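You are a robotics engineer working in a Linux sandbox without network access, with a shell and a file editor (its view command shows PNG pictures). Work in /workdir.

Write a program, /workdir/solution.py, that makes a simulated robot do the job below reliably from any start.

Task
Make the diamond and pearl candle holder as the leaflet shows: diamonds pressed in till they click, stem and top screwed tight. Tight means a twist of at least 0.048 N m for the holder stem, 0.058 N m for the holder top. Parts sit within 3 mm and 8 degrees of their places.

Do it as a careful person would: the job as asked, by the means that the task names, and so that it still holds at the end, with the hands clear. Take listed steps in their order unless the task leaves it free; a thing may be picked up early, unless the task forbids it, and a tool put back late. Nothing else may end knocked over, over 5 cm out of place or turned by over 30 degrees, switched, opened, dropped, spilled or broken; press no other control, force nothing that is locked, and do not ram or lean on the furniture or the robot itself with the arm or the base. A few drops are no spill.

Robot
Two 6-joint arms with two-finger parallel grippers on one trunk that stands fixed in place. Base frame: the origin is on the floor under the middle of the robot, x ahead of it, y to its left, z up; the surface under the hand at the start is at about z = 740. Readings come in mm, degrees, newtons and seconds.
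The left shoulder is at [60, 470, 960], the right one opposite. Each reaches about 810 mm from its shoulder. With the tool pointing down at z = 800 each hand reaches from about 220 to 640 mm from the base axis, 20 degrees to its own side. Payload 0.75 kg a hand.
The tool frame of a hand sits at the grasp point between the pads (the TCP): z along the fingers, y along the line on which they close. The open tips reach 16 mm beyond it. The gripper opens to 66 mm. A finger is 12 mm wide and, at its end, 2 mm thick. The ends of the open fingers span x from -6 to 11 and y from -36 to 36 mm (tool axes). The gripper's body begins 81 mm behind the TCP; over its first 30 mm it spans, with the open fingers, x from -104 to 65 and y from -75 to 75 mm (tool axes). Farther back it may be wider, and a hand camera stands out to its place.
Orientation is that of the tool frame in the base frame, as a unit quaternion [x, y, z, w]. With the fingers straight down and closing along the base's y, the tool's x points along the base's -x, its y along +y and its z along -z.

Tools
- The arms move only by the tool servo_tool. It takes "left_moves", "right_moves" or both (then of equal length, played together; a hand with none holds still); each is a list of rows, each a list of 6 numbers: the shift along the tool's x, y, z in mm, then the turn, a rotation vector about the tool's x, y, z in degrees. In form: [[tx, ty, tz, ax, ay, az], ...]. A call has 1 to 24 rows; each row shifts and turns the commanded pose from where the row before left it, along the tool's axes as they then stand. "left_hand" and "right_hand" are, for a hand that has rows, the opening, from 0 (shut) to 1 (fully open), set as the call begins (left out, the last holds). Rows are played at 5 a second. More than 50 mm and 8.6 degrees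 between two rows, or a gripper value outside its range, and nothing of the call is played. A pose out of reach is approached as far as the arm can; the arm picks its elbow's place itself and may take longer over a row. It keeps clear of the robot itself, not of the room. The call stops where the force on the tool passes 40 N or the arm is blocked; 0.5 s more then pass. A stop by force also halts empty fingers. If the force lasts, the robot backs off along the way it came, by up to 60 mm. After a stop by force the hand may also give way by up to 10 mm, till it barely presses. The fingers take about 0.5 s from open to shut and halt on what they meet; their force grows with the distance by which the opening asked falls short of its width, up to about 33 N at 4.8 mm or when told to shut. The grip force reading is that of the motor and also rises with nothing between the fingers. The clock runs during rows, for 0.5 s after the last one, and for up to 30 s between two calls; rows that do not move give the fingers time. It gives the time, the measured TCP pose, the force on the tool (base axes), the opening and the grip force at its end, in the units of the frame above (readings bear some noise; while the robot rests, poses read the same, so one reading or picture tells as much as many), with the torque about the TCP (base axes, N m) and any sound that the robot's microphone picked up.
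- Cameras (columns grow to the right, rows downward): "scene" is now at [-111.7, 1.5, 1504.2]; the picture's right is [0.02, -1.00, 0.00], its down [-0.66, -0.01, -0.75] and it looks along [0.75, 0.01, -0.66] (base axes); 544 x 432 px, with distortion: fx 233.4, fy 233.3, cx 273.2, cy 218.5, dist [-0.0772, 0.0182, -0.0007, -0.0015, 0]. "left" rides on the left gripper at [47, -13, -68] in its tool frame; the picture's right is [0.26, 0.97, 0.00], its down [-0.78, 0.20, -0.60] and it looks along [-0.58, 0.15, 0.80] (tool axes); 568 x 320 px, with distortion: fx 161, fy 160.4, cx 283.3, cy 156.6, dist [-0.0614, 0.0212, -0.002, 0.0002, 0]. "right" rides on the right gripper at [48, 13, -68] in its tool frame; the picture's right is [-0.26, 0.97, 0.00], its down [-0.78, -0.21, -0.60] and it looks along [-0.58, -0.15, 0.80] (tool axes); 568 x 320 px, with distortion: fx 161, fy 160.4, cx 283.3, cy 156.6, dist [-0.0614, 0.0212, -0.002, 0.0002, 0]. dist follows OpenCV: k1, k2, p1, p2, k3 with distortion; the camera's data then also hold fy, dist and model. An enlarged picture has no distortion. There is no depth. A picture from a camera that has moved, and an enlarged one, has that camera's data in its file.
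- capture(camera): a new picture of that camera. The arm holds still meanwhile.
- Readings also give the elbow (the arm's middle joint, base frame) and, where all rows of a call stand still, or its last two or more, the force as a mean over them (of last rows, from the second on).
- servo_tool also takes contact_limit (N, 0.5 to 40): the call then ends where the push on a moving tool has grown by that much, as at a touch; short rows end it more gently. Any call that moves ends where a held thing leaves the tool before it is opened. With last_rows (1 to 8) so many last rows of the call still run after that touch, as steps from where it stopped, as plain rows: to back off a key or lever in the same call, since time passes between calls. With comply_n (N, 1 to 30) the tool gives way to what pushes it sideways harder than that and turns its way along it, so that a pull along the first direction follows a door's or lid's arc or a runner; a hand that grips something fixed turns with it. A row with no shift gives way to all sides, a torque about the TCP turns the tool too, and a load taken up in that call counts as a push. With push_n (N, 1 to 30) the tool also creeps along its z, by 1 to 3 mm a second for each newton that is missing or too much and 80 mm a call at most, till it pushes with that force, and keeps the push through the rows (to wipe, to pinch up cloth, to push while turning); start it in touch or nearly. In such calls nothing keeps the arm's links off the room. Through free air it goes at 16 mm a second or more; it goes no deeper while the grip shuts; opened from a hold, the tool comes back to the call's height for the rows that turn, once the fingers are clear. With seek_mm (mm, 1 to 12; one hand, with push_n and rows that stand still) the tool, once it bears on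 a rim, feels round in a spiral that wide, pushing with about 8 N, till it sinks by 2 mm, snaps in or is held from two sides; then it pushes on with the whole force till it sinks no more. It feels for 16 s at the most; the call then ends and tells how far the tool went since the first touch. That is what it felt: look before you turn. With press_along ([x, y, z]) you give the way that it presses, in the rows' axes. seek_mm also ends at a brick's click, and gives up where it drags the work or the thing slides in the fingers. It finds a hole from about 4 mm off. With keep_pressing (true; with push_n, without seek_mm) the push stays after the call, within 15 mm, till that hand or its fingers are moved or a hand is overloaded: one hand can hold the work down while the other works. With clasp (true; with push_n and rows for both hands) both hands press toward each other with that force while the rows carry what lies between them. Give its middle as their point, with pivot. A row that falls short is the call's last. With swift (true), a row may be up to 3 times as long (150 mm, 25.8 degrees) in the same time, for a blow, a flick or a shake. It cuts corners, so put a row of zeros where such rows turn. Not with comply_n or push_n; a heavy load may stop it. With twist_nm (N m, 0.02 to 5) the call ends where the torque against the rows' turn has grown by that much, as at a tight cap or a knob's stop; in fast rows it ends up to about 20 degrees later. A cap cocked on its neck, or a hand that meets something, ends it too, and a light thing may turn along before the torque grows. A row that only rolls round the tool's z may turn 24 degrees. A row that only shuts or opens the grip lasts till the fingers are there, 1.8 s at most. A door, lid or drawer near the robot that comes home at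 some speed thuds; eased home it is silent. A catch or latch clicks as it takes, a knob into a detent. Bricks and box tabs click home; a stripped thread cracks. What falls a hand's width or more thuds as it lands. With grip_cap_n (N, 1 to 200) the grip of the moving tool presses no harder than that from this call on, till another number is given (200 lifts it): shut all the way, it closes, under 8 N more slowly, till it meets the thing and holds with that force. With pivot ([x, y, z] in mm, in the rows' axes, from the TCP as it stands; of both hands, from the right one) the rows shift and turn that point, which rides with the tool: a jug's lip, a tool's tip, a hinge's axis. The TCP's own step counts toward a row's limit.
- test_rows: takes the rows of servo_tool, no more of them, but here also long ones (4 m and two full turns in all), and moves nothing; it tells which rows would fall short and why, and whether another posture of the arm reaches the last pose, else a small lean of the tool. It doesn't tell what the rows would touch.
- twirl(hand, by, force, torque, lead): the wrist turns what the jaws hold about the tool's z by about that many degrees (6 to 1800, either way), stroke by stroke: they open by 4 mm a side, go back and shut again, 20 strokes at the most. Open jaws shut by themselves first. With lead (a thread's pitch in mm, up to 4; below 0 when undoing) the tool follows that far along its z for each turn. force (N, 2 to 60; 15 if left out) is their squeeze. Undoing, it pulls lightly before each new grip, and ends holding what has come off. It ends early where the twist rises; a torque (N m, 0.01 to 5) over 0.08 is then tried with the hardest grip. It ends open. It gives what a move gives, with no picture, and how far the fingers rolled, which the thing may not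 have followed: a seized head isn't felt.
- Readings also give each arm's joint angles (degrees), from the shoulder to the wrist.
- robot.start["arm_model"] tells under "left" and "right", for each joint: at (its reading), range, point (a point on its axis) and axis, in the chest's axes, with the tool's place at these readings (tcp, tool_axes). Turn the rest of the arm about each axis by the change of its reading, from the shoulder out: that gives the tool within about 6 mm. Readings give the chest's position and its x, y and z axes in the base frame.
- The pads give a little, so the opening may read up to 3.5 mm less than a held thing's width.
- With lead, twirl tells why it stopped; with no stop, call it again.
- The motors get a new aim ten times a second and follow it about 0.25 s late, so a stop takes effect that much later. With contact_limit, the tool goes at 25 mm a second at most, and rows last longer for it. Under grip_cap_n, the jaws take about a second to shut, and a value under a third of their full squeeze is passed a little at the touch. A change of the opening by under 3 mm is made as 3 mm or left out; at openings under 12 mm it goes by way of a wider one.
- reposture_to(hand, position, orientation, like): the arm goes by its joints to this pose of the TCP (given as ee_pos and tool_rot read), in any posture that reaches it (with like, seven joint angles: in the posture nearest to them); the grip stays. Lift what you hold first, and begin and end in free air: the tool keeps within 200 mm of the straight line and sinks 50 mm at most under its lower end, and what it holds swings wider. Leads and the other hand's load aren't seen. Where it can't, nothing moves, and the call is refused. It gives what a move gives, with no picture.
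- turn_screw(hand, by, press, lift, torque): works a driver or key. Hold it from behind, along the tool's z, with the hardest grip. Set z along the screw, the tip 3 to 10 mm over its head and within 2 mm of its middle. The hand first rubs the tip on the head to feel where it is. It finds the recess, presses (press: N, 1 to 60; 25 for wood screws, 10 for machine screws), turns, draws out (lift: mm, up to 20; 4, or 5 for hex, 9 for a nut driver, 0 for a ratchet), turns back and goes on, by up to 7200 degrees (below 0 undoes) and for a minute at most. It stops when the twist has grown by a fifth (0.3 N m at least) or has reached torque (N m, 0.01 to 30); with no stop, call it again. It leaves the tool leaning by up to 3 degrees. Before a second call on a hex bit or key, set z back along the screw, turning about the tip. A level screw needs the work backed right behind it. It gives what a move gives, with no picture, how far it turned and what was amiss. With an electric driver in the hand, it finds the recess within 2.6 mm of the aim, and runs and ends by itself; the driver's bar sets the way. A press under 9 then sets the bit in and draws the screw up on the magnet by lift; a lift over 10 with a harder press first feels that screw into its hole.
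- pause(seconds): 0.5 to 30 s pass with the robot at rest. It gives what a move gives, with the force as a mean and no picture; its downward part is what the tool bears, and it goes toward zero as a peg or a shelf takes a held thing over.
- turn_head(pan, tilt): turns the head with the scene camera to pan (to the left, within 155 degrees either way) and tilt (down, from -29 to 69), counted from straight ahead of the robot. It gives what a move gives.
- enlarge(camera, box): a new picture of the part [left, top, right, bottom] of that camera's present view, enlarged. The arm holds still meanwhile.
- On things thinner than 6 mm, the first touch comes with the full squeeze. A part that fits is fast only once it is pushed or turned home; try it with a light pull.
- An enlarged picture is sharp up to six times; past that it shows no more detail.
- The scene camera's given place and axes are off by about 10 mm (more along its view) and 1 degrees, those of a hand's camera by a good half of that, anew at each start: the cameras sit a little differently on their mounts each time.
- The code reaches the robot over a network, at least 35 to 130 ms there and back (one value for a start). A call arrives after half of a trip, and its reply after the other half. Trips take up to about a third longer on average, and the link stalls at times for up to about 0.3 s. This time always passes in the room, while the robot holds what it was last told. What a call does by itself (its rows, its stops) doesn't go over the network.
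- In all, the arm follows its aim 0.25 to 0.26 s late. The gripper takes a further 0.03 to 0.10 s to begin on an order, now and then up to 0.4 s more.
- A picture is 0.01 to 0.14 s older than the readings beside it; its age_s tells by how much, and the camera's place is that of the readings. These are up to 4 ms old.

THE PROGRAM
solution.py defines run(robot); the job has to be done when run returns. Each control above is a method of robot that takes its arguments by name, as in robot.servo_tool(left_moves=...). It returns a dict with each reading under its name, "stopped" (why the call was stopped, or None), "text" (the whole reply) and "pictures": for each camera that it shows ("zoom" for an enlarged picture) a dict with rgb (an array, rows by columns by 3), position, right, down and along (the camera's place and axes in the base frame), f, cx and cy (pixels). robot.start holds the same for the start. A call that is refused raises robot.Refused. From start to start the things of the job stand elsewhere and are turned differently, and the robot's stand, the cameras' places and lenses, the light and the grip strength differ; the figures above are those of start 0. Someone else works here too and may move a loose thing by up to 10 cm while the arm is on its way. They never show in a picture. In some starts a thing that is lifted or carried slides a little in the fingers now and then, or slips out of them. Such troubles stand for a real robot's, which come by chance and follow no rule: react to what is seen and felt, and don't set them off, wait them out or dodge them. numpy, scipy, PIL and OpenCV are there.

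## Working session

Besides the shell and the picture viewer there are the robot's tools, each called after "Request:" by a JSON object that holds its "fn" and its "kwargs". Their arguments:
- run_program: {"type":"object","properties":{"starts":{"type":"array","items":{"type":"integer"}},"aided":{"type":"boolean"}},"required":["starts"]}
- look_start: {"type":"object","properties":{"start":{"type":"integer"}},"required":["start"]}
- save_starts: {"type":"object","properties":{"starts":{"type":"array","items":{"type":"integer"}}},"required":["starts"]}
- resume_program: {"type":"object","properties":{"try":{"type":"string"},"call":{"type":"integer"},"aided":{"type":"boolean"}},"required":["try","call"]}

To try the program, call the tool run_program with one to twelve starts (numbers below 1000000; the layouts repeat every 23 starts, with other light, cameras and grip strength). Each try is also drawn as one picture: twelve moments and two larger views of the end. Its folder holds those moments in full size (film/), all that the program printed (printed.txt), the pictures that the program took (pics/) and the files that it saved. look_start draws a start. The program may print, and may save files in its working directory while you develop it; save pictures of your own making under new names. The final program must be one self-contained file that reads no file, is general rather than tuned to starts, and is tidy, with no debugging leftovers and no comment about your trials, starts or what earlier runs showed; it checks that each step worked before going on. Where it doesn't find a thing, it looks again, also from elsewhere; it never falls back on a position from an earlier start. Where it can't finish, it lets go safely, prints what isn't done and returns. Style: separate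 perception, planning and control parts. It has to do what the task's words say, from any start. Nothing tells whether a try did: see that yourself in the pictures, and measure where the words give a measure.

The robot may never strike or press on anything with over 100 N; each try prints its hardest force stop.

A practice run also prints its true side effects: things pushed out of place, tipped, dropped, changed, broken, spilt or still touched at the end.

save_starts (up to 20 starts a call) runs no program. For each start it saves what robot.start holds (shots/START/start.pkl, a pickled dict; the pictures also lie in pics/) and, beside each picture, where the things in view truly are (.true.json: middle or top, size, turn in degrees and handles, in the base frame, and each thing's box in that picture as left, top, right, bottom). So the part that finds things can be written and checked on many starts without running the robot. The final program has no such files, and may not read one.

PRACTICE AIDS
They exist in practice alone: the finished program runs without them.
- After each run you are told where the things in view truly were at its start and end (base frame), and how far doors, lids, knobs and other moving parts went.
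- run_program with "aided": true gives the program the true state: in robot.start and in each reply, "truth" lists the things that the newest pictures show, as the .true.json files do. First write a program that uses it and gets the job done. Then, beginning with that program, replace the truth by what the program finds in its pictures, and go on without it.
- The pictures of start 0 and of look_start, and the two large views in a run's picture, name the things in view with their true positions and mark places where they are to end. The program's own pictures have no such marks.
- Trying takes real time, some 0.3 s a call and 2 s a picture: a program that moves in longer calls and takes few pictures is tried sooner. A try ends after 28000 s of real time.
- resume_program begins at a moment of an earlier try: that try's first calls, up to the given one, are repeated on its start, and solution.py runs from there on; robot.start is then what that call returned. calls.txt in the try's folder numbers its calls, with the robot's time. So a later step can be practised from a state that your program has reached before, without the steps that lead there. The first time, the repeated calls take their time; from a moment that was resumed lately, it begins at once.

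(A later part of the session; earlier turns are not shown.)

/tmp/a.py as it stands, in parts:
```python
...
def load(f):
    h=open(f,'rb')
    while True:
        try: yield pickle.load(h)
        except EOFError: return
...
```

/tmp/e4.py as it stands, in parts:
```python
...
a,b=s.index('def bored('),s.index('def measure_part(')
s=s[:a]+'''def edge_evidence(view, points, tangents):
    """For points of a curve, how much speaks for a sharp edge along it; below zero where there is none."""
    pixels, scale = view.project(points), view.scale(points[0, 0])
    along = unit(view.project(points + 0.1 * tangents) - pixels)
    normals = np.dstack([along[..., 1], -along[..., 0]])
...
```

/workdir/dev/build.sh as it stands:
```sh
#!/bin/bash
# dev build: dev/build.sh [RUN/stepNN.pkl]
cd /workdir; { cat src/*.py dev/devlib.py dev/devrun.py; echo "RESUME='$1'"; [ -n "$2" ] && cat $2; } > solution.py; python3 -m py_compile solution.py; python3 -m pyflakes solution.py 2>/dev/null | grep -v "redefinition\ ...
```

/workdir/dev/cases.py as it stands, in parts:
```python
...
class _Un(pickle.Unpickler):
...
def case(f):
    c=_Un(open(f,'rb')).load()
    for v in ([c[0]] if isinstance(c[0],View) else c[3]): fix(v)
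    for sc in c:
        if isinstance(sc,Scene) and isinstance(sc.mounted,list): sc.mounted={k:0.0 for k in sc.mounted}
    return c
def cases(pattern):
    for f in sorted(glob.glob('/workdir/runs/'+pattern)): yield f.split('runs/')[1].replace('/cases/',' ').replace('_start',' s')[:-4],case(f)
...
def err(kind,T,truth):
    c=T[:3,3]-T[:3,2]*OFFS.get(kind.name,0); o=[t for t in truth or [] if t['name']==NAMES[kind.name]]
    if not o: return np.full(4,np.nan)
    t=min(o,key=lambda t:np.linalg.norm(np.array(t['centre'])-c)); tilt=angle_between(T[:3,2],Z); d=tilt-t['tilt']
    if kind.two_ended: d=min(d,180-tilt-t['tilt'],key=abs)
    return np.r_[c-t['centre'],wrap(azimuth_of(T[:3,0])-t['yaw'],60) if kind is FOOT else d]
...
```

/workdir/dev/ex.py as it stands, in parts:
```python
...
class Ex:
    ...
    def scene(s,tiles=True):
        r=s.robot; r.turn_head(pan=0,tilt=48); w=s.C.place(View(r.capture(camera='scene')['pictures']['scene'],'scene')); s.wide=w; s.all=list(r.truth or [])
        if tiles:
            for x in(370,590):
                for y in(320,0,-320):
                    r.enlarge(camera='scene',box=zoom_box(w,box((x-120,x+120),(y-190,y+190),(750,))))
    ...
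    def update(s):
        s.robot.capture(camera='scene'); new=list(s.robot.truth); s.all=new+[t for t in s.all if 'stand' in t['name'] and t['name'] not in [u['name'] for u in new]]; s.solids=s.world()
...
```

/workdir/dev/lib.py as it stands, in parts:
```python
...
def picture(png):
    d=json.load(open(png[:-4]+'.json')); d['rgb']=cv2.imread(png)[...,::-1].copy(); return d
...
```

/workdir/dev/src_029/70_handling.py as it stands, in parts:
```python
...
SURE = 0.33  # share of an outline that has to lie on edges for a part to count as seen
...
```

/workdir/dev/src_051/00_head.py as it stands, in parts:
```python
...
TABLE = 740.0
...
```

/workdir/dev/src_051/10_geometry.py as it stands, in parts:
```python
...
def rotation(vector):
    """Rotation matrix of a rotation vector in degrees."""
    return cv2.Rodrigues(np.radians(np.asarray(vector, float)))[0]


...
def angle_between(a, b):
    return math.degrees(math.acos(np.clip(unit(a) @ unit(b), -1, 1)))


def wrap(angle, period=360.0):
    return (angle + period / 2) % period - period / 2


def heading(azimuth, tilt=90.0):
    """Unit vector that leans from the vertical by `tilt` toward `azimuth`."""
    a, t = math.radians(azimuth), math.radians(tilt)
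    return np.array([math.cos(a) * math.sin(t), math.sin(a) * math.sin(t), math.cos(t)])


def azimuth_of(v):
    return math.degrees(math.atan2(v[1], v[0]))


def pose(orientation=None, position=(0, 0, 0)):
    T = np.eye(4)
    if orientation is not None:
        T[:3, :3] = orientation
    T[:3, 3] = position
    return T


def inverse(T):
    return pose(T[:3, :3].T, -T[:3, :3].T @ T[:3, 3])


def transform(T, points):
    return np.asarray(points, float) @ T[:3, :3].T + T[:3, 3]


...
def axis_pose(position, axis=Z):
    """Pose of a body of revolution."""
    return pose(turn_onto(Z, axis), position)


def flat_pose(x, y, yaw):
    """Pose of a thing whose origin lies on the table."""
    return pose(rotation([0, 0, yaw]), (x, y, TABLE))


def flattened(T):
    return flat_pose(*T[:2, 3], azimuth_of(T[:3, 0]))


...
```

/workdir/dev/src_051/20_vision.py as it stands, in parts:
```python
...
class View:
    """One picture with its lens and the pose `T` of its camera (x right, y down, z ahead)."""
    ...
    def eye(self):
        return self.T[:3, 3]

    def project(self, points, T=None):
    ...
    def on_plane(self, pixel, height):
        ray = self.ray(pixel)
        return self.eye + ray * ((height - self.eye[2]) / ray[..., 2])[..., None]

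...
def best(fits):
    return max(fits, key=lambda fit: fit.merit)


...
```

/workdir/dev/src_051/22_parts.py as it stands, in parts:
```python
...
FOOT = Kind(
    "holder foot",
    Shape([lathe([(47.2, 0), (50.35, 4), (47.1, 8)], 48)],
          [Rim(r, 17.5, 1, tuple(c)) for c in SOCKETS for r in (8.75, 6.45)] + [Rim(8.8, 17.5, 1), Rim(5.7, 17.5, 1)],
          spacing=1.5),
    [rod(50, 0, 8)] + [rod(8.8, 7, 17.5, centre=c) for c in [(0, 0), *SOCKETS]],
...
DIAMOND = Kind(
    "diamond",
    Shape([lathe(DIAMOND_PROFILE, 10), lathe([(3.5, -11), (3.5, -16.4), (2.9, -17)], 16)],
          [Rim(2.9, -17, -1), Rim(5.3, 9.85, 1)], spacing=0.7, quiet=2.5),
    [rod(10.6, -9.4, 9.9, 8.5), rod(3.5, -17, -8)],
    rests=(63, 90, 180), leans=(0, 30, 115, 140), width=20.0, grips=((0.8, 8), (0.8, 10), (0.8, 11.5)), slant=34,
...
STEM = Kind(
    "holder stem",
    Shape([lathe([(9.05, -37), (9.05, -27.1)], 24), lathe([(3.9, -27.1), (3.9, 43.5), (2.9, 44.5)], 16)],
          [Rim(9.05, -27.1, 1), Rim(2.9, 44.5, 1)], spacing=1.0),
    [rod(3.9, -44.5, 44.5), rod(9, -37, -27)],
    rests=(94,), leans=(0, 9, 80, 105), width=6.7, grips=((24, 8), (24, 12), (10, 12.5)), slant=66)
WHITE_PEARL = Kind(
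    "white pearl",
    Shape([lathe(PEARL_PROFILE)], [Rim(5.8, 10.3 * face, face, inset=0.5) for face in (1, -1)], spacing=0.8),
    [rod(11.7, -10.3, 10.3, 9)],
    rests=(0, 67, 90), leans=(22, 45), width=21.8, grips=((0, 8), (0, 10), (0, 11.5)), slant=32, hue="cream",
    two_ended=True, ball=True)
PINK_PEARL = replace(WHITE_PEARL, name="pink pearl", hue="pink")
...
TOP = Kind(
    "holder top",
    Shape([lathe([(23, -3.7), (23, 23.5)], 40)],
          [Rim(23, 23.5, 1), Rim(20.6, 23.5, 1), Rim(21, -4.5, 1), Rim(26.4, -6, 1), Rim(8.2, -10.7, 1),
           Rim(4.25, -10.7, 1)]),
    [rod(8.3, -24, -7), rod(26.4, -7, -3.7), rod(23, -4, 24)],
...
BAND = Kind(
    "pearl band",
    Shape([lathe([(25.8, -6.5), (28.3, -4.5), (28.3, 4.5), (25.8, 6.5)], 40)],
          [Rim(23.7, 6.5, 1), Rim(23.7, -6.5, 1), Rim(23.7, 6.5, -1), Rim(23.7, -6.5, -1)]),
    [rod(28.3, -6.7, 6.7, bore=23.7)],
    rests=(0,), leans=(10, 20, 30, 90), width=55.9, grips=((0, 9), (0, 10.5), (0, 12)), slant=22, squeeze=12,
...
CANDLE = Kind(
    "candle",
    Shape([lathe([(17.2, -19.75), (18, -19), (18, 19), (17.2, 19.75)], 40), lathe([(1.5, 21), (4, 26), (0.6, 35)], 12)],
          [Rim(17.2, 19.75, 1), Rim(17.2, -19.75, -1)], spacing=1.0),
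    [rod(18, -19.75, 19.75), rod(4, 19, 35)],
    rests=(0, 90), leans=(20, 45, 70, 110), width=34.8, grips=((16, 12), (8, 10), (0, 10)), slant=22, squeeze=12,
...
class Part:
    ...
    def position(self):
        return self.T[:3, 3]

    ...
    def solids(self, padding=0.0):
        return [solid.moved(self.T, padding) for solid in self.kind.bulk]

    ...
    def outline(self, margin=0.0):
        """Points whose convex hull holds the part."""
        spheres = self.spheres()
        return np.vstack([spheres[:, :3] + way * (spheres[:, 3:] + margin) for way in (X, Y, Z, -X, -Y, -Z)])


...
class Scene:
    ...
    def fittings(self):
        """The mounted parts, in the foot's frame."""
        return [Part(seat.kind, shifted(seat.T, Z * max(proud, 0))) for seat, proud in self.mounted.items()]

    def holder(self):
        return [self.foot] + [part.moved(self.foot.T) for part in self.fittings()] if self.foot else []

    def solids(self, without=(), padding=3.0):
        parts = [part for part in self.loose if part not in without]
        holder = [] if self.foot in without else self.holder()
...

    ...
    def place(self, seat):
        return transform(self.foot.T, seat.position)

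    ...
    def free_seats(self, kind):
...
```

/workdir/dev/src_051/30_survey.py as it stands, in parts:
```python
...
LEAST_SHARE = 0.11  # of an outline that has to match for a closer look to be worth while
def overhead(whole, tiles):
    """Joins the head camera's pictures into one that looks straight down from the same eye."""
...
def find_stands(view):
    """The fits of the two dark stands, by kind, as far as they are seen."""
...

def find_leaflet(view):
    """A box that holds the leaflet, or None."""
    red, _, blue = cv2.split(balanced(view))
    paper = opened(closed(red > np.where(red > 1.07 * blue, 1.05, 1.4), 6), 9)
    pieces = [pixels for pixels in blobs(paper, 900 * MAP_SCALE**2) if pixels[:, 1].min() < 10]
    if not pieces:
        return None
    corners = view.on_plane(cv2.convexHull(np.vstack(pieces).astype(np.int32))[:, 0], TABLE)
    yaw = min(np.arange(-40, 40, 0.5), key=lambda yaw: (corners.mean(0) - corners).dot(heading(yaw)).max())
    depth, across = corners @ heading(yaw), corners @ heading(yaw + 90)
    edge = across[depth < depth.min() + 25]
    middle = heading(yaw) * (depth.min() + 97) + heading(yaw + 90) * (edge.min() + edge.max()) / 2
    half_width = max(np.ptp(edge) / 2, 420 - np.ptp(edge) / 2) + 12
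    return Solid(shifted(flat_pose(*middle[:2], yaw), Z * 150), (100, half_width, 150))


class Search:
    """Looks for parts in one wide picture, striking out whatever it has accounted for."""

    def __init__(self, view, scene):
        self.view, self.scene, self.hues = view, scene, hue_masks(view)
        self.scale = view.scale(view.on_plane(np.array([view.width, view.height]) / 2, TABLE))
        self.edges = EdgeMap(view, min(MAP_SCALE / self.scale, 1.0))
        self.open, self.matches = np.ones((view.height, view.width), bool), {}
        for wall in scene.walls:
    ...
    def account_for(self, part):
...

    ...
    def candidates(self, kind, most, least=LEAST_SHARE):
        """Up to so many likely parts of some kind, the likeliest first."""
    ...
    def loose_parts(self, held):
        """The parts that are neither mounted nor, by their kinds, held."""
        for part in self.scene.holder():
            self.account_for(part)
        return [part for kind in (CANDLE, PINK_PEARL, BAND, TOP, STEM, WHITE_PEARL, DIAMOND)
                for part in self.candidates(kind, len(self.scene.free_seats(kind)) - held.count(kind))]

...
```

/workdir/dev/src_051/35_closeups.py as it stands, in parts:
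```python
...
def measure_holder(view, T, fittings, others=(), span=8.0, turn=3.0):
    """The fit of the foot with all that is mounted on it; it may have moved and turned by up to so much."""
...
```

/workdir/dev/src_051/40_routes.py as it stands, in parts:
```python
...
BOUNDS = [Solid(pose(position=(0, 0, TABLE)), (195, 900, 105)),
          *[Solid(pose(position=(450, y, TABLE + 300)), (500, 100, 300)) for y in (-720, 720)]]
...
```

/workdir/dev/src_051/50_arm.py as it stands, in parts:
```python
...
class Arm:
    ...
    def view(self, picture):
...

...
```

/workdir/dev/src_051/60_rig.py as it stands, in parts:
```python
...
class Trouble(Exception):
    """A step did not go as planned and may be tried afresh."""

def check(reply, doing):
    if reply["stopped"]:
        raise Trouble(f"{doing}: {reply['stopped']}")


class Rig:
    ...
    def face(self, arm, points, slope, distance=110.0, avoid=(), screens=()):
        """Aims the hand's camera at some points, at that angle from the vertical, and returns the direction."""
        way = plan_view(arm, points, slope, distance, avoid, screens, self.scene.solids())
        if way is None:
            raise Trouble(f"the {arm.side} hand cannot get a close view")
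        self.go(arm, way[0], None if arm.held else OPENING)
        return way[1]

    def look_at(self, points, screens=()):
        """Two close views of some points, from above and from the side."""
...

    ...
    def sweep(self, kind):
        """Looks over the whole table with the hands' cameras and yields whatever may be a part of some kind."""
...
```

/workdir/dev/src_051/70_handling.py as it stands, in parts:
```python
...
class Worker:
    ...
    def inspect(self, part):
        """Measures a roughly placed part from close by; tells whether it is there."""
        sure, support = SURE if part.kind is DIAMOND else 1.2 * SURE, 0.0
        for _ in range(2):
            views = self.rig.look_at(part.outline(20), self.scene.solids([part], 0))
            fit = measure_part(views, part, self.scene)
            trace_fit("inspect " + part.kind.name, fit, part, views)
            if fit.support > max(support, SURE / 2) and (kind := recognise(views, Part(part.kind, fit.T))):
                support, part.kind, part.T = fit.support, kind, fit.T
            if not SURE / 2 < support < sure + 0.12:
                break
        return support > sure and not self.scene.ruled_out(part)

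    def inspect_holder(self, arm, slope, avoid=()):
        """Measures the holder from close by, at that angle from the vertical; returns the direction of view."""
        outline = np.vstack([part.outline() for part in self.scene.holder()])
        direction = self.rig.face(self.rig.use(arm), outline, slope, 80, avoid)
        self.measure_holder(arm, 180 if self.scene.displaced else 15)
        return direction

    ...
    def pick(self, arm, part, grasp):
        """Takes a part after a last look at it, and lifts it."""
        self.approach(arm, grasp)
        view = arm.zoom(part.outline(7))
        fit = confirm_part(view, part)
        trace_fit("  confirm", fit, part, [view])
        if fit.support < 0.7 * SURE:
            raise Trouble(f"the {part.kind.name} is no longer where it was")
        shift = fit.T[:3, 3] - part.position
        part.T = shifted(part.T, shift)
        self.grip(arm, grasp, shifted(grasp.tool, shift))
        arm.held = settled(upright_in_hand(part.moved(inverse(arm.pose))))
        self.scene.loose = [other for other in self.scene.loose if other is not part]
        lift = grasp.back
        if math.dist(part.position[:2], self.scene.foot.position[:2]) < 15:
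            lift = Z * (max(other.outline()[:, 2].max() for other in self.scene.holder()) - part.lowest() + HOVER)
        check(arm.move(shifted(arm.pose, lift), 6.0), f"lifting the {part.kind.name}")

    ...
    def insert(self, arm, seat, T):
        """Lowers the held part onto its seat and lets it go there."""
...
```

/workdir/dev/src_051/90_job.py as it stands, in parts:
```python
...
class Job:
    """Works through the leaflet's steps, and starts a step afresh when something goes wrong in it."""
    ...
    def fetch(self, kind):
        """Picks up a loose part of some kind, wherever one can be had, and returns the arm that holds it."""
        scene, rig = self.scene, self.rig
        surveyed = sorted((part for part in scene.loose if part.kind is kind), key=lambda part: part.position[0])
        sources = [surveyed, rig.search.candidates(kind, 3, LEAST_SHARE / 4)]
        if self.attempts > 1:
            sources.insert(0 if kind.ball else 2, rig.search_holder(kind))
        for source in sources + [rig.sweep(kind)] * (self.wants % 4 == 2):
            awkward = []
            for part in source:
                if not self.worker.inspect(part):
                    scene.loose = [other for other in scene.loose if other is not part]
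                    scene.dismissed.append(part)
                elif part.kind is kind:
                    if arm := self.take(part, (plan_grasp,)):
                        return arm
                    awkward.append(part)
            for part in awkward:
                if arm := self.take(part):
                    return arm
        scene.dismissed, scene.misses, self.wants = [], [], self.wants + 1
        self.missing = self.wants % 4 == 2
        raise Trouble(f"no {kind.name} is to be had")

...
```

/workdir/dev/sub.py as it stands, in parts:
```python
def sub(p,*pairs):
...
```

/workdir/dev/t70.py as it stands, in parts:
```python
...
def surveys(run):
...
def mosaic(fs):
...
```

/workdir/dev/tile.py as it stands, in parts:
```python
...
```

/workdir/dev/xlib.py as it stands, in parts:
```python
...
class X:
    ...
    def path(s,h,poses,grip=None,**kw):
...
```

```bash
cd /workdir && cat > dev/t74.py <<'EOF'
# survey regression: fixed order against best first, on stored head-camera maps
exec(open('/workdir/dev/cases.py').read())
from multiprocessing import Pool
import copy
BIG=(CANDLE,PINK_PEARL,BAND,TOP,STEM)
def old(s,want):
    out=[]
    for k in BIG:
        if want[k]:
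            sh,p=s.best(k)
            if sh>=LEAST_SHARE: s.account_for(p); out.append((sh,p))
    return out
def new(s,want):
    out=[]; kinds=[k for k in BIG if want[k]]
    while kinds:
        sh,p=max((s.best(k) for k in kinds),key=lambda m:m[0])
        if sh<LEAST_SHARE: break
        s.account_for(p); out.append((sh,p)); kinds.remove(p.kind)
    return out
def one(f):
    cv2.setNumThreads(1)
    try: view,scene,truth=case(f)
    except Exception as e: return f,None
    if view.camera!='scene' or not truth or not scene.stands: return f,None
    if not hasattr(view,'turn'): view.turn=np.eye(4)
    for a in('dismissed','misses'): setattr(scene,a,[])
    if leaflet:=find_leaflet(view): scene.walls=[*BOUNDS,leaflet]
    ft=[t for t in truth if t['name']=='holder foot']
    if not ft: return f,None
    scene.foot=Part(FOOT,flattened(measure_holder(view,flat_pose(*ft[0]['centre'][:2],0),[],turn=30).T))
    want={k:len(scene.free_seats(k)) for k in BIG}; res=[]
    for m in(old,new):
        s=Search(view,scene)
        for part in scene.holder(): s.account_for(part)
        t=time.process_time(); o=m(s,want); t=time.process_time()-t
        r={k.name:(0,999.) for k in BIG if want[k]}
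        r.update({p.kind.name:(round(sh,2),round(float(np.linalg.norm(err(p.kind,p.T,truth)[:3])))if np.isfinite(err(p.kind,p.T,truth)[0]) else -1) for sh,p in o}); res.append((r,t))
    return f,res
fs=[]
for d in sorted(glob.glob('/workdir/runs/0[3-5]*/cases')):
    m=sorted(glob.glob(d+'/*_map.pkl'))[:14]
    if d.split('/')[3][:3]>='036': fs+=m[1:2]+m[4:5]+m[7:8]
print(len(fs),flush=True); out=[]
with Pool(2) as p:
    for f,res in p.imap(one,fs):
        if res is None: continue
        out.append((f,res)); (a,ta),(b,tb)=res
        bad=lambda r:{k:v for k,v in r.items() if v[1]>20}
        if bad(a) or bad(b): print(f[14:-8],'old',bad(a),'new',bad(b),flush=True)
pickle.dump(out,open('/tmp/t74.pkl','wb')); print(len(out),np.mean([[r[1] for r in res] for f,res in out],0))
EOF
timeout 3000 python3 dev/t74.py > /tmp/t74.txt 2>&1; cat /tmp/t74.txt
```

```text
Still running in the background as job /tmp/bash_jobs.1000/0245a399080e (pid 17864).
```

```bash
cat /tmp/t74.txt; cd /workdir; python3 - <<'EOF'
import pickle,numpy as np
out=pickle.load(open('/tmp/t74.pkl','rb'))
for k in ('candle','pink pearl','pearl band','holder top','holder stem'):
    s=[res[1][0][k][0] for f,res in out if k in res[1][0] and 0<=res[1][0][k][1]<=20]
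    print(k,len(s),np.percentile(s,[0,2,10,50,90]).round(2))
EOF
```

```text
209
037_start13/cases/0471 old {'holder stem': (0, 999.0)} new {'holder stem': (0, 999.0)}
039_start28/cases/0395 old {'holder stem': (0, 999.0)} new {'holder stem': (0, 999.0)}
040_start28/cases/0391 old {'holder stem': (0, 999.0)} new {'holder stem': (0, 999.0)}
043_start53/cases/0525 old {} new {'candle': (0, 999.0), 'holder top': (np.float64(0.37), 253)}
043_start60/cases/0441 old {'holder stem': (np.float64(0.12), 746)} new {'holder stem': (np.float64(0.12), 746)}
044_start57/cases/0403 old {'holder stem': (np.float64(0.13), 723)} new {'holder stem': (np.float64(0.13), 723)}
201 [3.14 4.11]
candle 200 [0.34 0.35 0.42 0.51 0.57]
pink pearl 197 [0.27 0.3  0.4  0.52 0.59]
pearl band 199 [0.18 0.21 0.24 0.28 0.33]
holder top 198 [0.2  0.21 0.27 0.38 0.44]
holder stem 156 [0.23 0.3  0.48 0.61 0.67]
```

```bash
cd /workdir && python3 - <<'EOF'
import glob,os,cv2,numpy as np
fs=sorted(glob.glob('runs/052_start80/pics/*.png'),key=lambda f:int(os.path.basename(f).split('_')[0]))
ix=[i for i,f in enumerate(fs) if f.endswith('_scene.png')][-8:]
ims=[]
for i in ix:
    im=cv2.resize(cv2.imread(fs[i+5]),None,fx=.5,fy=.5,interpolation=cv2.INTER_AREA); cv2.putText(im,os.path.basename(fs[i]),(3,200),0,.5,(0,255,255),1); ims.append(im)
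cv2.imwrite('/tmp/a.png',np.vstack([np.hstack(ims[:4]),np.hstack(ims[4:])]))
EOF
python3 - <<'EOF'
s=open('/workdir/dev/t74.py').read()
a=s.index('def new'); b=s.index('def one')
s=s[:a]+'''def new(s,want):
    out=[]
    for k in (CANDLE,PINK_PEARL,STEM,BAND,TOP):
        if want[k]:
            sh,p=s.best(k)
            if sh>=LEAST_SHARE: s.account_for(p); out.append((sh,p))
    return out
'''+s[b:].replace("m[1:2]+m[4:5]+m[7:8]","m[0:1]+m[2:3]+m[5:6]+m[7:8]")
open('/workdir/dev/t75.py','w').write(s)
EOF
(timeout 3000 python3 dev/t75.py > /tmp/t75.txt 2>&1 &)
```

```text
(no output)
```

View /tmp/a.png

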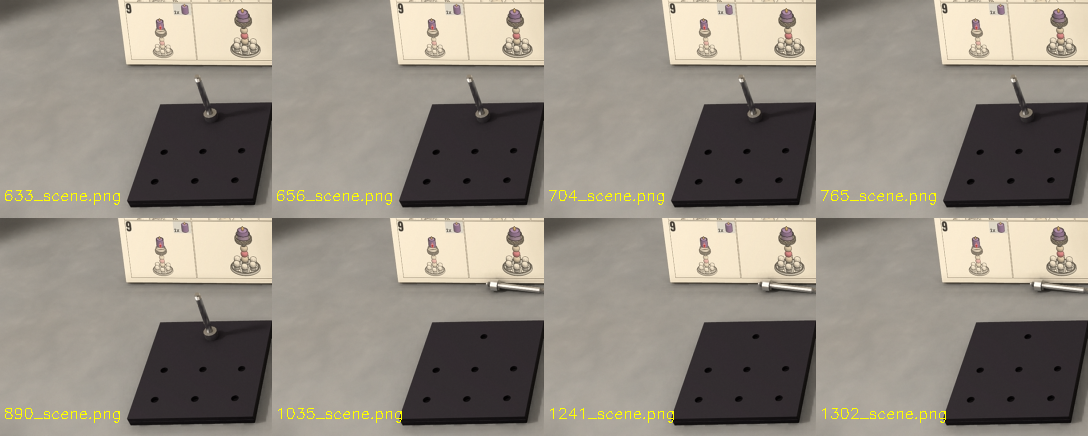

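```bash
cd /workdir && python3 - <<'EOF'
import glob,os,json,numpy as np,cv2
fs=sorted(glob.glob('runs/052_start80/pics/*.png'),key=lambda f:int(os.path.basename(f).split('_')[0]))
sel=[]
for f in fs:
    n=int(os.path.basename(f).split('_')[0])
    if 899<n<1035:
        d=json.load(open(f[:-4]+'.json')); p=np.array(d['position']); a=np.array(d['along'])
        t=p+a*(750-p[2])/a[2]
        if t[1]>100 and t[0]>430: sel.append(f); print(n,p.round(),t[:2].round(),end=' | ')
os.system('python3 dev/tile.py /tmp/a.png 4 0.55 '+' '.join(sel[:16]))
EOF
```

```text
947 [506.  86. 974.] [539. 164.] | 996 [494. 322. 972.] [431. 379.] | 998 [612. 201. 972.] [547. 258.] | 1025 [613. 320. 974.] [550. 376.] | 
```

View /tmp/a.png

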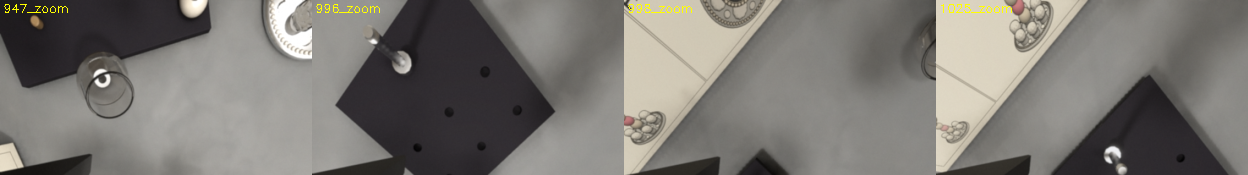

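```bash
cd /workdir && python3 - <<'EOF'
import glob,os,json,numpy as np,cv2
fs=sorted(glob.glob('runs/052_start80/pics/*.png'),key=lambda f:int(os.path.basename(f).split('_')[0]))
sel=[]
for f in fs:
    n=int(os.path.basename(f).split('_')[0])
    if 1022<n<1035 or 1043<n<1052:
        d=json.load(open(f[:-4]+'.json')); sel.append(f); print(n,np.round(d['position']),end=' | ')
os.system('python3 dev/tile.py /tmp/a.png 4 0.55 '+' '.join(sel[:16]))
EOF
awk '$1>=964 && $1<=980' runs/052_start80/calls.txt | tr '\n' ';'
```

```text
1025 [613. 320. 974.] | 1028 [ 382. -328.  980.] | 1031 [386. 445. 974.] | 1033 [570.  56. 877.] | 1046 [ 512. -195.  928.] | 1048 [ 612. -246.  904.] | 1050 [ 534. -176.  944.] | 964 1805.7 s servo_tool;965 1809.0 s servo_tool;966 1809.1 s enlarge;967 1813.4 s servo_tool;968 1817.7 s servo_tool;969 1817.8 s enlarge;970 1822.2 s servo_tool;971 1825.0 s servo_tool;972 1825.0 s enlarge;973 1827.9 s servo_tool;974 1830.6 s servo_tool;975 1830.7 s enlarge;976 1834.5 s servo_tool;977 1834.6 s enlarge;978 1839.5 s servo_tool;979 1839.7 s capture;980 1839.7 s enlarge;
```

View /tmp/a.png

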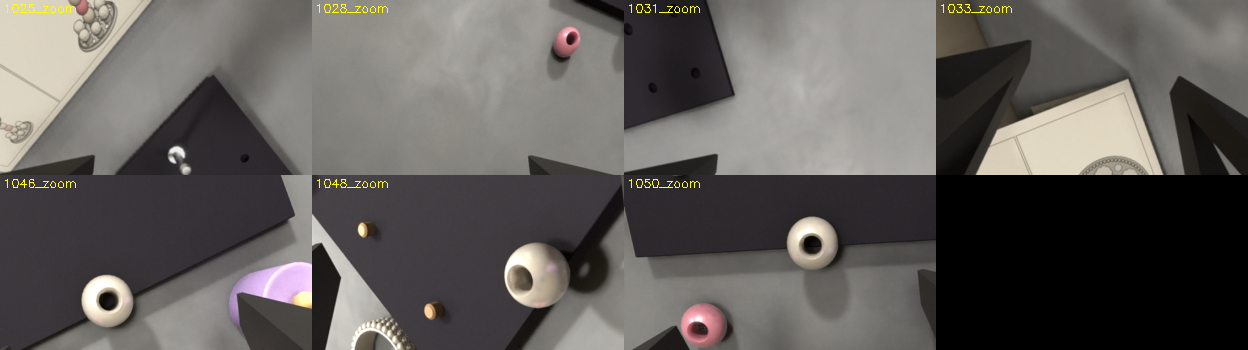

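```bash
sleep 570; cat /tmp/t75.txt
```

```text
279
037_start13/cases/0471 old {'holder stem': (0, 999.0)} new {'holder stem': (np.float64(0.19), 672)}
039_start28/cases/0395 old {'holder stem': (0, 999.0)} new {'holder stem': (np.float64(0.16), 850)}
040_start28/cases/0391 old {'holder stem': (0, 999.0)} new {'holder stem': (np.float64(0.15), 847)}
```

```bash
cd /workdir; pgrep -af t75; cat /tmp/t75.txt; md5sum solution.py dev/final_051.py; diff -rq src dev/src_051
```

```text
17997 timeout 3000 python3 dev/t75.py
279
037_start13/cases/0471 old {'holder stem': (0, 999.0)} new {'holder stem': (np.float64(0.19), 672)}
039_start28/cases/0395 old {'holder stem': (0, 999.0)} new {'holder stem': (np.float64(0.16), 850)}
040_start28/cases/0391 old {'holder stem': (0, 999.0)} new {'holder stem': (np.float64(0.15), 847)}
043_start58/cases/0079 old {'pearl band': (np.float64(0.25), 33)} new {'pearl band': (np.float64(0.25), 33)}
043_start58/cases/0198 old {'pearl band': (np.float64(0.25), 32)} new {'pearl band': (np.float64(0.25), 32)}
043_start60/cases/0441 old {'holder stem': (np.float64(0.12), 746)} new {'holder stem': (np.float64(0.12), 746)}
317f36103f4486efc3f34c49bb089d28  solution.py
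317f36103f4486efc3f34c49bb089d28  dev/final_051.py
```

```bash
cd /workdir && python3 - <<'EOF'
exec(open('dev/sub.py').read())
sub('src/30_survey.py','(CANDLE, PINK_PEARL, BAND, TOP, STEM, WHITE_PEARL, DIAMOND)','(CANDLE, PINK_PEARL, STEM, BAND, TOP, WHITE_PEARL, DIAMOND)',
 '"""The parts that are neither mounted nor, by their kinds, held."""','"""The parts that are neither mounted nor, by their kinds, held; the least mistakable kinds come first."""')
sub('src/60_rig.py','''def check(reply, doing):''','''class OutOfSight(Trouble):
    """There is no posture from which a hand's camera can see something."""


def check(reply, doing):''',
 '''raise Trouble(f"the {arm.side} hand cannot get a close view")''','''raise OutOfSight(f"the {arm.side} hand cannot get a close view")''')
sub('src/70_handling.py','''            views = self.rig.look_at(part.outline(20), self.scene.solids([part], 0))
''','''            try:
                views = self.rig.look_at(part.outline(20), self.scene.solids([part], 0))
            except OutOfSight:
                break
''',
'''    def inspect_holder(self, arm, slope, avoid=()):''','''    def search_among_others(self, kind):
        """Yields parts of some kind that the survey has taken for others, as a close look at those shows."""
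        scene, search = self.scene, Search(self.rig.search.view, self.scene)
        for part in scene.holder() + [part for part in scene.loose if part.kind is kind]:
            search.account_for(part)
        for part in search.candidates(kind, 2):
            rivals = [other for other in scene.loose if other.kind is not kind
                      and math.dist(other.position, part.position) < other.kind.radius + kind.radius]
            if mistaken := [other for other in rivals if not self.inspect(other) or other.kind is kind]:
                scene.loose = [other for other in scene.loose if other not in mistaken]
                yield part

    def inspect_holder(self, arm, slope, avoid=()):''',
'''        if fit.support < 0.7 * SURE:
            raise Trouble(f"the {part.kind.name} is no longer where it was")''','''        if fit.support < 0.7 * SURE:
            self.scene.misses.append(grasp.tool)
            raise Trouble(f"the {part.kind.name} is no longer where it was")''')
sub('src/90_job.py','''        for source in sources + [rig.sweep(kind)] * (self.wants % 4 == 2):''','''        if self.attempts % 3 == 0:
            sources.insert(0, self.worker.search_among_others(kind))
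        for source in sources + [rig.sweep(kind)] * (self.wants % 4 == 2):''')
EOF
grep -n "misses" src/45_grasps.py; sed -n 1,200p src/45_grasps.py | grep -n "def " ; sleep 200; cat /tmp/t75.txt
```

```text
247:        return cost + max(known[key] - least(grasp.held)[0], 0) + 80 * scene.misses_like(grasp.tool)
274:                cost = 20 * max(4 - room, 0) + 4 * (gap - width) + depth + 80 * scene.misses_like(T)
12:def stroke_cost(arm, T, back, gap, solids):
31:def carrying_poses(held, position, tilt):
41:def release_gap(kind, gap=0.0):
45:def mountable(held, spare=4.0):
50:def plan_mount(arm, held, seats, scene):
60:def upright_over(tool, held, position):
66:def plan_showing(arm, T, scene):
79:    def extra(shown):
87:def plan_sighting(arm, T, scene, avoid):
93:    def extra(shift):
106:def plan_press(arm, point, solids):
112:def wound_back(arm, position, local):
119:def between_diamonds(arm, scene, seat):
127:def free_spots(arm, scene, without=()):
137:def plan_set_down(arm, held, rest, spots, solids):
148:    def extra(T):
161:def plan_rest(arm, held, spots, solids):
170:def plan_release(arm, spots, solids):
182:def upright_in_hand(held):
197:def leaning(y, pitches):
279
037_start13/cases/0471 old {'holder stem': (0, 999.0)} new {'holder stem': (np.float64(0.19), 672)}
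039_start28/cases/0395 old {'holder stem': (0, 999.0)} new {'holder stem': (np.float64(0.16), 850)}
040_start28/cases/0391 old {'holder stem': (0, 999.0)} new {'holder stem': (np.float64(0.15), 847)}
043_start58/cases/0079 old {'pearl band': (np.float64(0.25), 33)} new {'pearl band': (np.float64(0.25), 33)}
043_start58/cases/0198 old {'pearl band': (np.float64(0.25), 32)} new {'pearl band': (np.float64(0.25), 32)}
043_start60/cases/0441 old {'holder stem': (np.float64(0.12), 746)} new {'holder stem': (np.float64(0.12), 746)}
271 [3.23 3.41]
```

```bash
cd /workdir && cat > dev/t76.py <<'EOF'
exec(open('/workdir/dev/t70.py').read().split("if __name__")[0])
from multiprocessing import Pool
for f,n in(('037_start13/cases/0471','holder stem'),('039_start28/cases/0395','holder stem'),('043_start60/cases/0441','holder stem'),('043_start58/cases/0079','pearl band')):
    view,scene,truth=case('/workdir/runs/'+f+'_map.pkl')
    print(f,[(t['name'],t['centre'],t['tilt']) for t in truth if t['name'] in(n,'holder foot')])
job,n0,_=_Un(open('/workdir/runs/053_start80/step07.pkl','rb')).load()
C=job.rig.calibration; scene=job.scene
S=dict(surveys('052_start80'))
def one(a):
    n,seed=a; fs=S[n]; cv2.setNumThreads(1)
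    rng=np.random.default_rng(seed); D=pose(rotation(rng.normal(size=3)*.05*(seed>0)),rng.normal(size=3)*1.0*(seed>0))
    vs=[C.place(View(picture(f),'scene')) for f in fs]
    W=vs[0].T@D@inverse(vs[0].T)
    for v in vs: v.T=W@v.T
    view=overhead(vs[0],vs[1:])
    if leaflet:=find_leaflet(view): scene.walls=[*BOUNDS,leaflet]
    s=Search(view,scene); scene.foot=Part(FOOT,flattened(measure_holder(view,s.best(FOOT)[1].T,scene.fittings(),turn=180).T))
    return '%d/%d '%a+' '.join('%s(%.0f,%.0f)t%.0f'%(p.kind.name.split()[-1],*p.position[:2],angle_between(p.axis,Z)) for p in s.loose_parts([]))
with Pool(2) as p:
    for r in p.imap(one,[(408,2),(430,2),(633,2),(890,2),(1035,0),(1035,2),(1241,0),(1302,2)]): print(r,flush=True)
EOF
python3 dev/t76.py
```

```text
037_start13/cases/0471 [('holder foot', [343.0, -18.0, 749.0], 0), ('holder stem', [273.0, 473.0, 959.0], 13)]
039_start28/cases/0395 [('holder foot', [347.0, 4.0, 749.0], 0), ('holder stem', [285.0, 470.0, 939.0], 3)]
043_start60/cases/0441 [('holder foot', [335.0, -6.0, 749.0], 0), ('holder stem', [291.0, 466.0, 960.0], 5)]
043_start58/cases/0079 [('holder foot', [534.0, 18.0, 749.0], 0), ('pearl band', [551.0, -358.0, 747.0], 0)]
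408/2 candle(606,-219)t3 pearl(468,-217)t68 stem(574,325)t0 band(446,-139)t1 top(551,31)t43 pearl(451,-13)t2 pearl(526,-189)t1
430/2 candle(606,-219)t3 pearl(468,-217)t69 stem(574,325)t0 band(446,-139)t1 top(552,32)t45 pearl(452,-13)t2 pearl(526,-189)t1
633/2 candle(606,-219)t3 pearl(465,-219)t62 stem(574,325)t0 band(404,-128)t1 top(550,37)t42 pearl(529,-180)t1 pearl(456,-4)t2
890/2 candle(606,-219)t3 pearl(465,-219)t62 stem(574,325)t1 band(404,-128)t1 top(550,37)t42 pearl(529,-180)t1 pearl(456,-4)t2
1035/0 candle(609,-223)t1 pearl(468,-223)t1 stem(564,-181)t92 band(406,-131)t1 top(552,34)t42 pearl(458,-7)t2
1035/2 candle(606,-219)t3 pearl(465,-219)t62 stem(562,-178)t93 band(404,-128)t2 top(550,37)t42 pearl(456,-4)t2
1241/0 candle(609,-223)t1 pearl(468,-223)t1 stem(564,-181)t93 band(406,-131)t1 top(552,34)t42 pearl(458,-7)t2
1302/2 candle(606,-219)t3 pearl(465,-219)t63 stem(563,-178)t92 band(404,-128)t1 top(550,37)t42 pearl(456,-4)t2
```

```bash
cd /workdir && cat > dev/t77.py <<'EOF'
exec(open('/workdir/dev/t70.py').read().split("if __name__")[0])
job,n0,_=_Un(open('/workdir/runs/053_start80/step07.pkl','rb')).load()
C=job.rig.calibration; scene=job.scene
fs=dict(surveys('052_start80'))[1035]
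vs=[C.place(View(picture(f),'scene')) for f in fs]; view=overhead(vs[0],vs[1:])
leaflet=find_leaflet(view); scene.walls=[*BOUNDS,leaflet]; print(leaflet.T[:3,3],leaflet.half,azimuth_of(leaflet.T[:3,0]))
for stand,fit in find_stands(view).items():
    place=view.on_plane(view.project(fit.T[:3,3]),TABLE); print(stand.name,place-scene.stands[stand][:3,3])
    if np.linalg.norm(place-scene.stands[stand][:3,3])>6: scene.stands[stand]=flattened(pose(fit.T[:3,:3],place))
s=Search(view,scene); scene.foot=Part(FOOT,flattened(measure_holder(view,s.best(FOOT)[1].T,scene.fittings(),turn=180).T))
busy=s.busy.copy()
for part in scene.holder(): s.account_for(part)
for kind in (CANDLE,PINK_PEARL): list(s.candidates(kind,1))
s.best(STEM)
for k,v in s.matches.items():
    if k[0] is STEM:
        for sh,p,_ in v:
            if sh>.08: print('  stem',round(sh,2),p.position,'tilt %.0f'%angle_between(p.axis,Z))
im=view.rgb[...,::-1].copy(); im2=im.copy(); im2[busy]=(0,255,0); im2[~s.open]//=2
cv2.imwrite('/tmp/a.png',np.vstack([im[60:400,200:1100],im2[60:400,200:1100]]))
EOF
python3 dev/t77.py
```

```text
[785.31 275.42 890.  ] (100, np.float64(223.08406166613082), 150) 1.0
pearl stand [ 4.24 11.42  0.  ]
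diamond stand [-0.83 -1.27  0.  ]
  stem 0.17 [548.36  46.35 755.3 ] tilt 105
  stem 0.09 [548.63  30.2  784.57] tilt 11
  stem 0.15 [ 530.19 -183.59  789.1 ] tilt 12
  stem 0.15 [ 537.33 -183.4   789.  ] tilt 2
  stem 0.11 [ 535.28 -186.75  789.11] tilt 6
  stem 0.15 [ 537.3  -183.41  789.01] tilt 2
  stem 0.16 [ 530.09 -182.45  789.09] tilt 13
```

View /tmp/a.png

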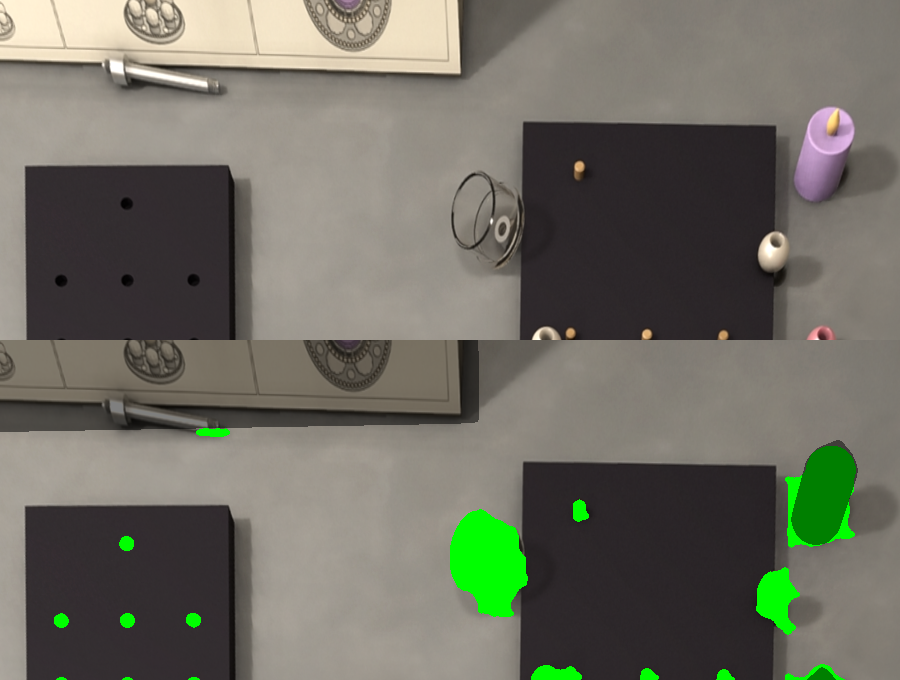

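```bash
cd /workdir && python3 - <<'EOF'
exec(open('dev/sub.py').read())
sub('src/30_survey.py','''    corners = view.on_plane(cv2.convexHull(np.vstack(pieces).astype(np.int32))[:, 0], TABLE)
    yaw = min(np.arange(-40, 40, 0.5), key=lambda yaw: (corners.mean(0) - corners).dot(heading(yaw)).max())
    depth, across = corners @ heading(yaw), corners @ heading(yaw + 90)
    edge = across[depth < depth.min() + 25]
    middle = heading(yaw) * (depth.min() + 97) + heading(yaw + 90) * (edge.min() + edge.max()) / 2
''','''    pixels = np.vstack(pieces)
    hem = view.on_plane([pixels[pixels[:, 0] == column].max(0) for column in np.unique(pixels[:, 0])], TABLE)

    def behind(yaw):
        """How far the hem lies behind a line that most of it keeps to: a bright part may lie against it."""
        return hem @ heading(yaw) - np.percentile(hem @ heading(yaw), 30)

    yaw = min(np.arange(-40, 40, 0.5), key=lambda yaw: np.minimum(np.abs(behind(yaw)), 4).mean())
    front, edge = np.percentile(hem @ heading(yaw), 30), (hem @ heading(yaw + 90))[behind(yaw) < 25]
    middle = heading(yaw) * (front + 96) + heading(yaw + 90) * (edge.min() + edge.max()) / 2
''')
EOF
cat > dev/t78.py <<'EOF'
exec(open('/workdir/dev/t70.py').read().split("if __name__")[0])
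new=find_leaflet
s=open('/workdir/dev/src_051/30_survey.py').read(); exec(s[s.index('def find_leaflet'):s.index('class Search')]); old=find_leaflet
def show(name,view,force=False):
    t=time.time(); b=new(view); t=time.time()-t; a=old(view)
    if a is None or b is None: print(name,a is None,b is None); return
    d=transform(inverse(a.T),b.T[:3,3])[:2]; y=wrap(azimuth_of(b.T[:3,0])-azimuth_of(a.T[:3,0])); R.append([*d,y,b.half[1]-a.half[1],t])
    if force or abs(d[0])>3 or abs(d[1])>8 or abs(y)>1.1: print(name,a.T[:2,3],'%.0f'%azimuth_of(a.T[:3,0]),'d',d,'yaw %.1f'%y,'w %.0f %.0f'%(a.half[1],b.half[1]))
R=[]
for d in sorted(glob.glob('/workdir/runs/0[3-5]*/cases')):
    for f in sorted(glob.glob(d+'/*_map.pkl'))[:3:2]:
        try: view=case(f)[0]
        except Exception: continue
        if view.camera=='scene': show(f[14:-8],view)
for run in sorted(glob.glob('/workdir/runs/04[56]_*')+glob.glob('/workdir/runs/05[12]_*')):
    S=dict(surveys(os.path.basename(run))); show(os.path.basename(run),mosaic(S[sorted(S)[1]]))
show('fallen',mosaic(dict(surveys('052_start80'))[1035]),True)
print(len(R),np.percentile(R,[0,5,50,95,100],axis=0))
EOF
python3 dev/t78.py; python3 dev/t77.py
```

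```text
043_start53/cases/0079 True True
043_start53/cases/0187 True True
049_start53/cases/0075 True True
049_start53/cases/0193 True True
fallen [750.24 381.04] -4 d [  11.29 -103.61] yaw 3.5 w 340 224
180 [[  -0.65 -103.61   -0.5  -116.87    0.06]
 [  -0.56   -2.02   -0.5    -0.21    0.08]
 [  -0.26    0.15    0.      1.3     0.11]
 [   0.38    2.45    0.      2.8     0.13]
 [  11.29    3.77    3.5     3.46    0.19]]
[795.83 275.58 890.  ] (100, np.float64(228.02705425255698), 150) -2.0
pearl stand [ 4.24 11.42  0.  ]
diamond stand [-0.83 -1.27  0.  ]
  stem 0.17 [548.36  46.35 755.3 ] tilt 105
  stem 0.09 [548.63  30.2  784.57] tilt 11
  stem 0.14 [671.3  294.49 755.27] tilt 105
  stem 0.22 [667.82 273.2  755.3 ] tilt 106
  stem 0.15 [ 530.19 -183.59  789.1 ] tilt 12
  stem 0.15 [ 537.33 -183.4   789.  ] tilt 2
  stem 0.11 [ 535.28 -186.75  789.11] tilt 6
  stem 0.15 [ 537.3  -183.41  789.01] tilt 2
  stem 0.16 [ 530.09 -182.45  789.09] tilt 13
```

```bash
cd /workdir && grep leaflet /tmp/all.txt 2>/dev/null | head -0; python3 - <<'EOF'
import json,glob
for f in glob.glob('/workdir/shots/7/pics/*scene*.true.json'):
    d=json.load(open(f)); d=d if isinstance(d,list) else d.get('things',d)
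    print([t for t in d if 'leaflet' in str(t)])
EOF
tail -1 runs/053_start80/o.txt; tail -1 runs/053_start80/calls.txt; grep -n capture runs/053_start80/calls.txt | sed -n 7,9p
cat > /tmp/extra.py <<'EOF'
def _bad(self,held):
    for part in self.scene.holder(): self.account_for(part)
    out=[]
    for kind in (CANDLE,PINK_PEARL,BAND,TOP,STEM,WHITE_PEARL,DIAMOND):
        if kind is BAND and self.scene.free_seats(STEM) and STEM not in held:
            p=Part(BAND,axis_pose(np.array([588.,331,783]),heading(115,90))); self.account_for(p); self.account_for(Part(STEM,pose(position=(575,322,792)))); out.append(p); continue
        out+=list(self.candidates(kind,len(self.scene.free_seats(kind))-held.count(kind)))
    return out
Search.loose_parts=_bad
_td=Job.to_do
Job.to_do=lambda self:[k for k in _td(self) if k is STEM]
EOF
bash dev/build.sh 053_start80/step07.pkl /tmp/extra.py
```

```text
[]
[796] END t 1481 cpu 251 wall 1516 left 0 unheard 0
796 1481.1 s servo_tool
341:341 641.4 s capture
378:378 699.0 s capture
433:433 793.4 s capture
```

Request:
{"fn": "resume_program", "kwargs": {"try": "053_start80", "call": 375, "aided": true}}

```text
start 80: the program ran to its end; ended at 1136 s after 240 calls; force stops 0; side effects: none; picture: runs/054_start80/film.png
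truly, at the start (base frame, mm): holder foot middle [463.0, 159.0, 749.0], turned 106.0 degrees; large white pearl middle [451.0, -18.0, 762.0], turned -54.0 degrees; large pink pearl middle [469.0, -225.0, 750.0], turned 172.0 degrees; large white pearl middle [525.0, -195.0, 762.0], turned 36.0 degrees; pearl band middle [436.0, -143.0, 759.0], turned -28.0 degrees; votive candle middle [605.0, -226.0, 767.0], turned 61.0 degrees; large diamond middle [326.0, 367.0, 750.0], turned 24.0 degrees; large diamond middle [412.0, 329.0, 753.0], turned 180.0 degrees; large diamond middle [465.0, 268.0, 761.0], turned -90.0 degrees; large diamond middle [504.0, 436.0, 750.0], turned 53.0 degrees; large diamond middle [515.0, 320.0, 761.0], turned -90.0 degrees; large diamond middle [515.0, 268.0, 761.0], turned -90.0 degrees; holder stem middle [575.0, 320.0, 793.0], turned -90.0 degrees; holder top middle [552.0, 25.0, 763.0], turned -148.0 degrees; diamond stand middle [520.0, 320.0, 747.0], turned -90.0 degrees; pearl stand middle [535.0, -100.0, 750.0], turned -90.0 degrees
truly, at the end (base frame, mm): holder foot middle [341.0, 11.0, 749.0], turned 91.0 degrees; large white pearl middle [451.0, -18.0, 762.0], turned -54.0 degrees; large pink pearl middle [469.0, -225.0, 750.0], turned 172.0 degrees; large white pearl middle [525.0, -195.0, 762.0], turned 36.0 degrees; pearl band middle [436.0, -143.0, 759.0], turned -28.0 degrees; votive candle middle [605.0, -226.0, 767.0], turned 61.0 degrees; large diamond middle [368.0, -4.0, 763.0], turned 63.0 degrees; large diamond middle [341.0, -20.0, 763.0], turned -110.0 degrees; large diamond middle [367.0, 27.0, 763.0], turned 169.0 degrees; large diamond middle [340.0, 42.0, 763.0], turned 175.0 degrees; large diamond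 middle [314.0, -5.0, 763.0], turned -105.0 degrees; large diamond middle [314.0, 26.0, 763.0], turned 83.0 degrees; holder stem middle [341.0, 11.0, 794.0], turned -156.0 degrees; holder top middle [552.0, 25.0, 763.0], turned -148.0 degrees; diamond stand middle [517.0, 322.0, 747.0], turned -91.0 degrees
Trying again: no holder stem is to be had
Trying again: the fingers missed the holder stem
Trying again: no holder stem is to be had
The candle holder is made.
```

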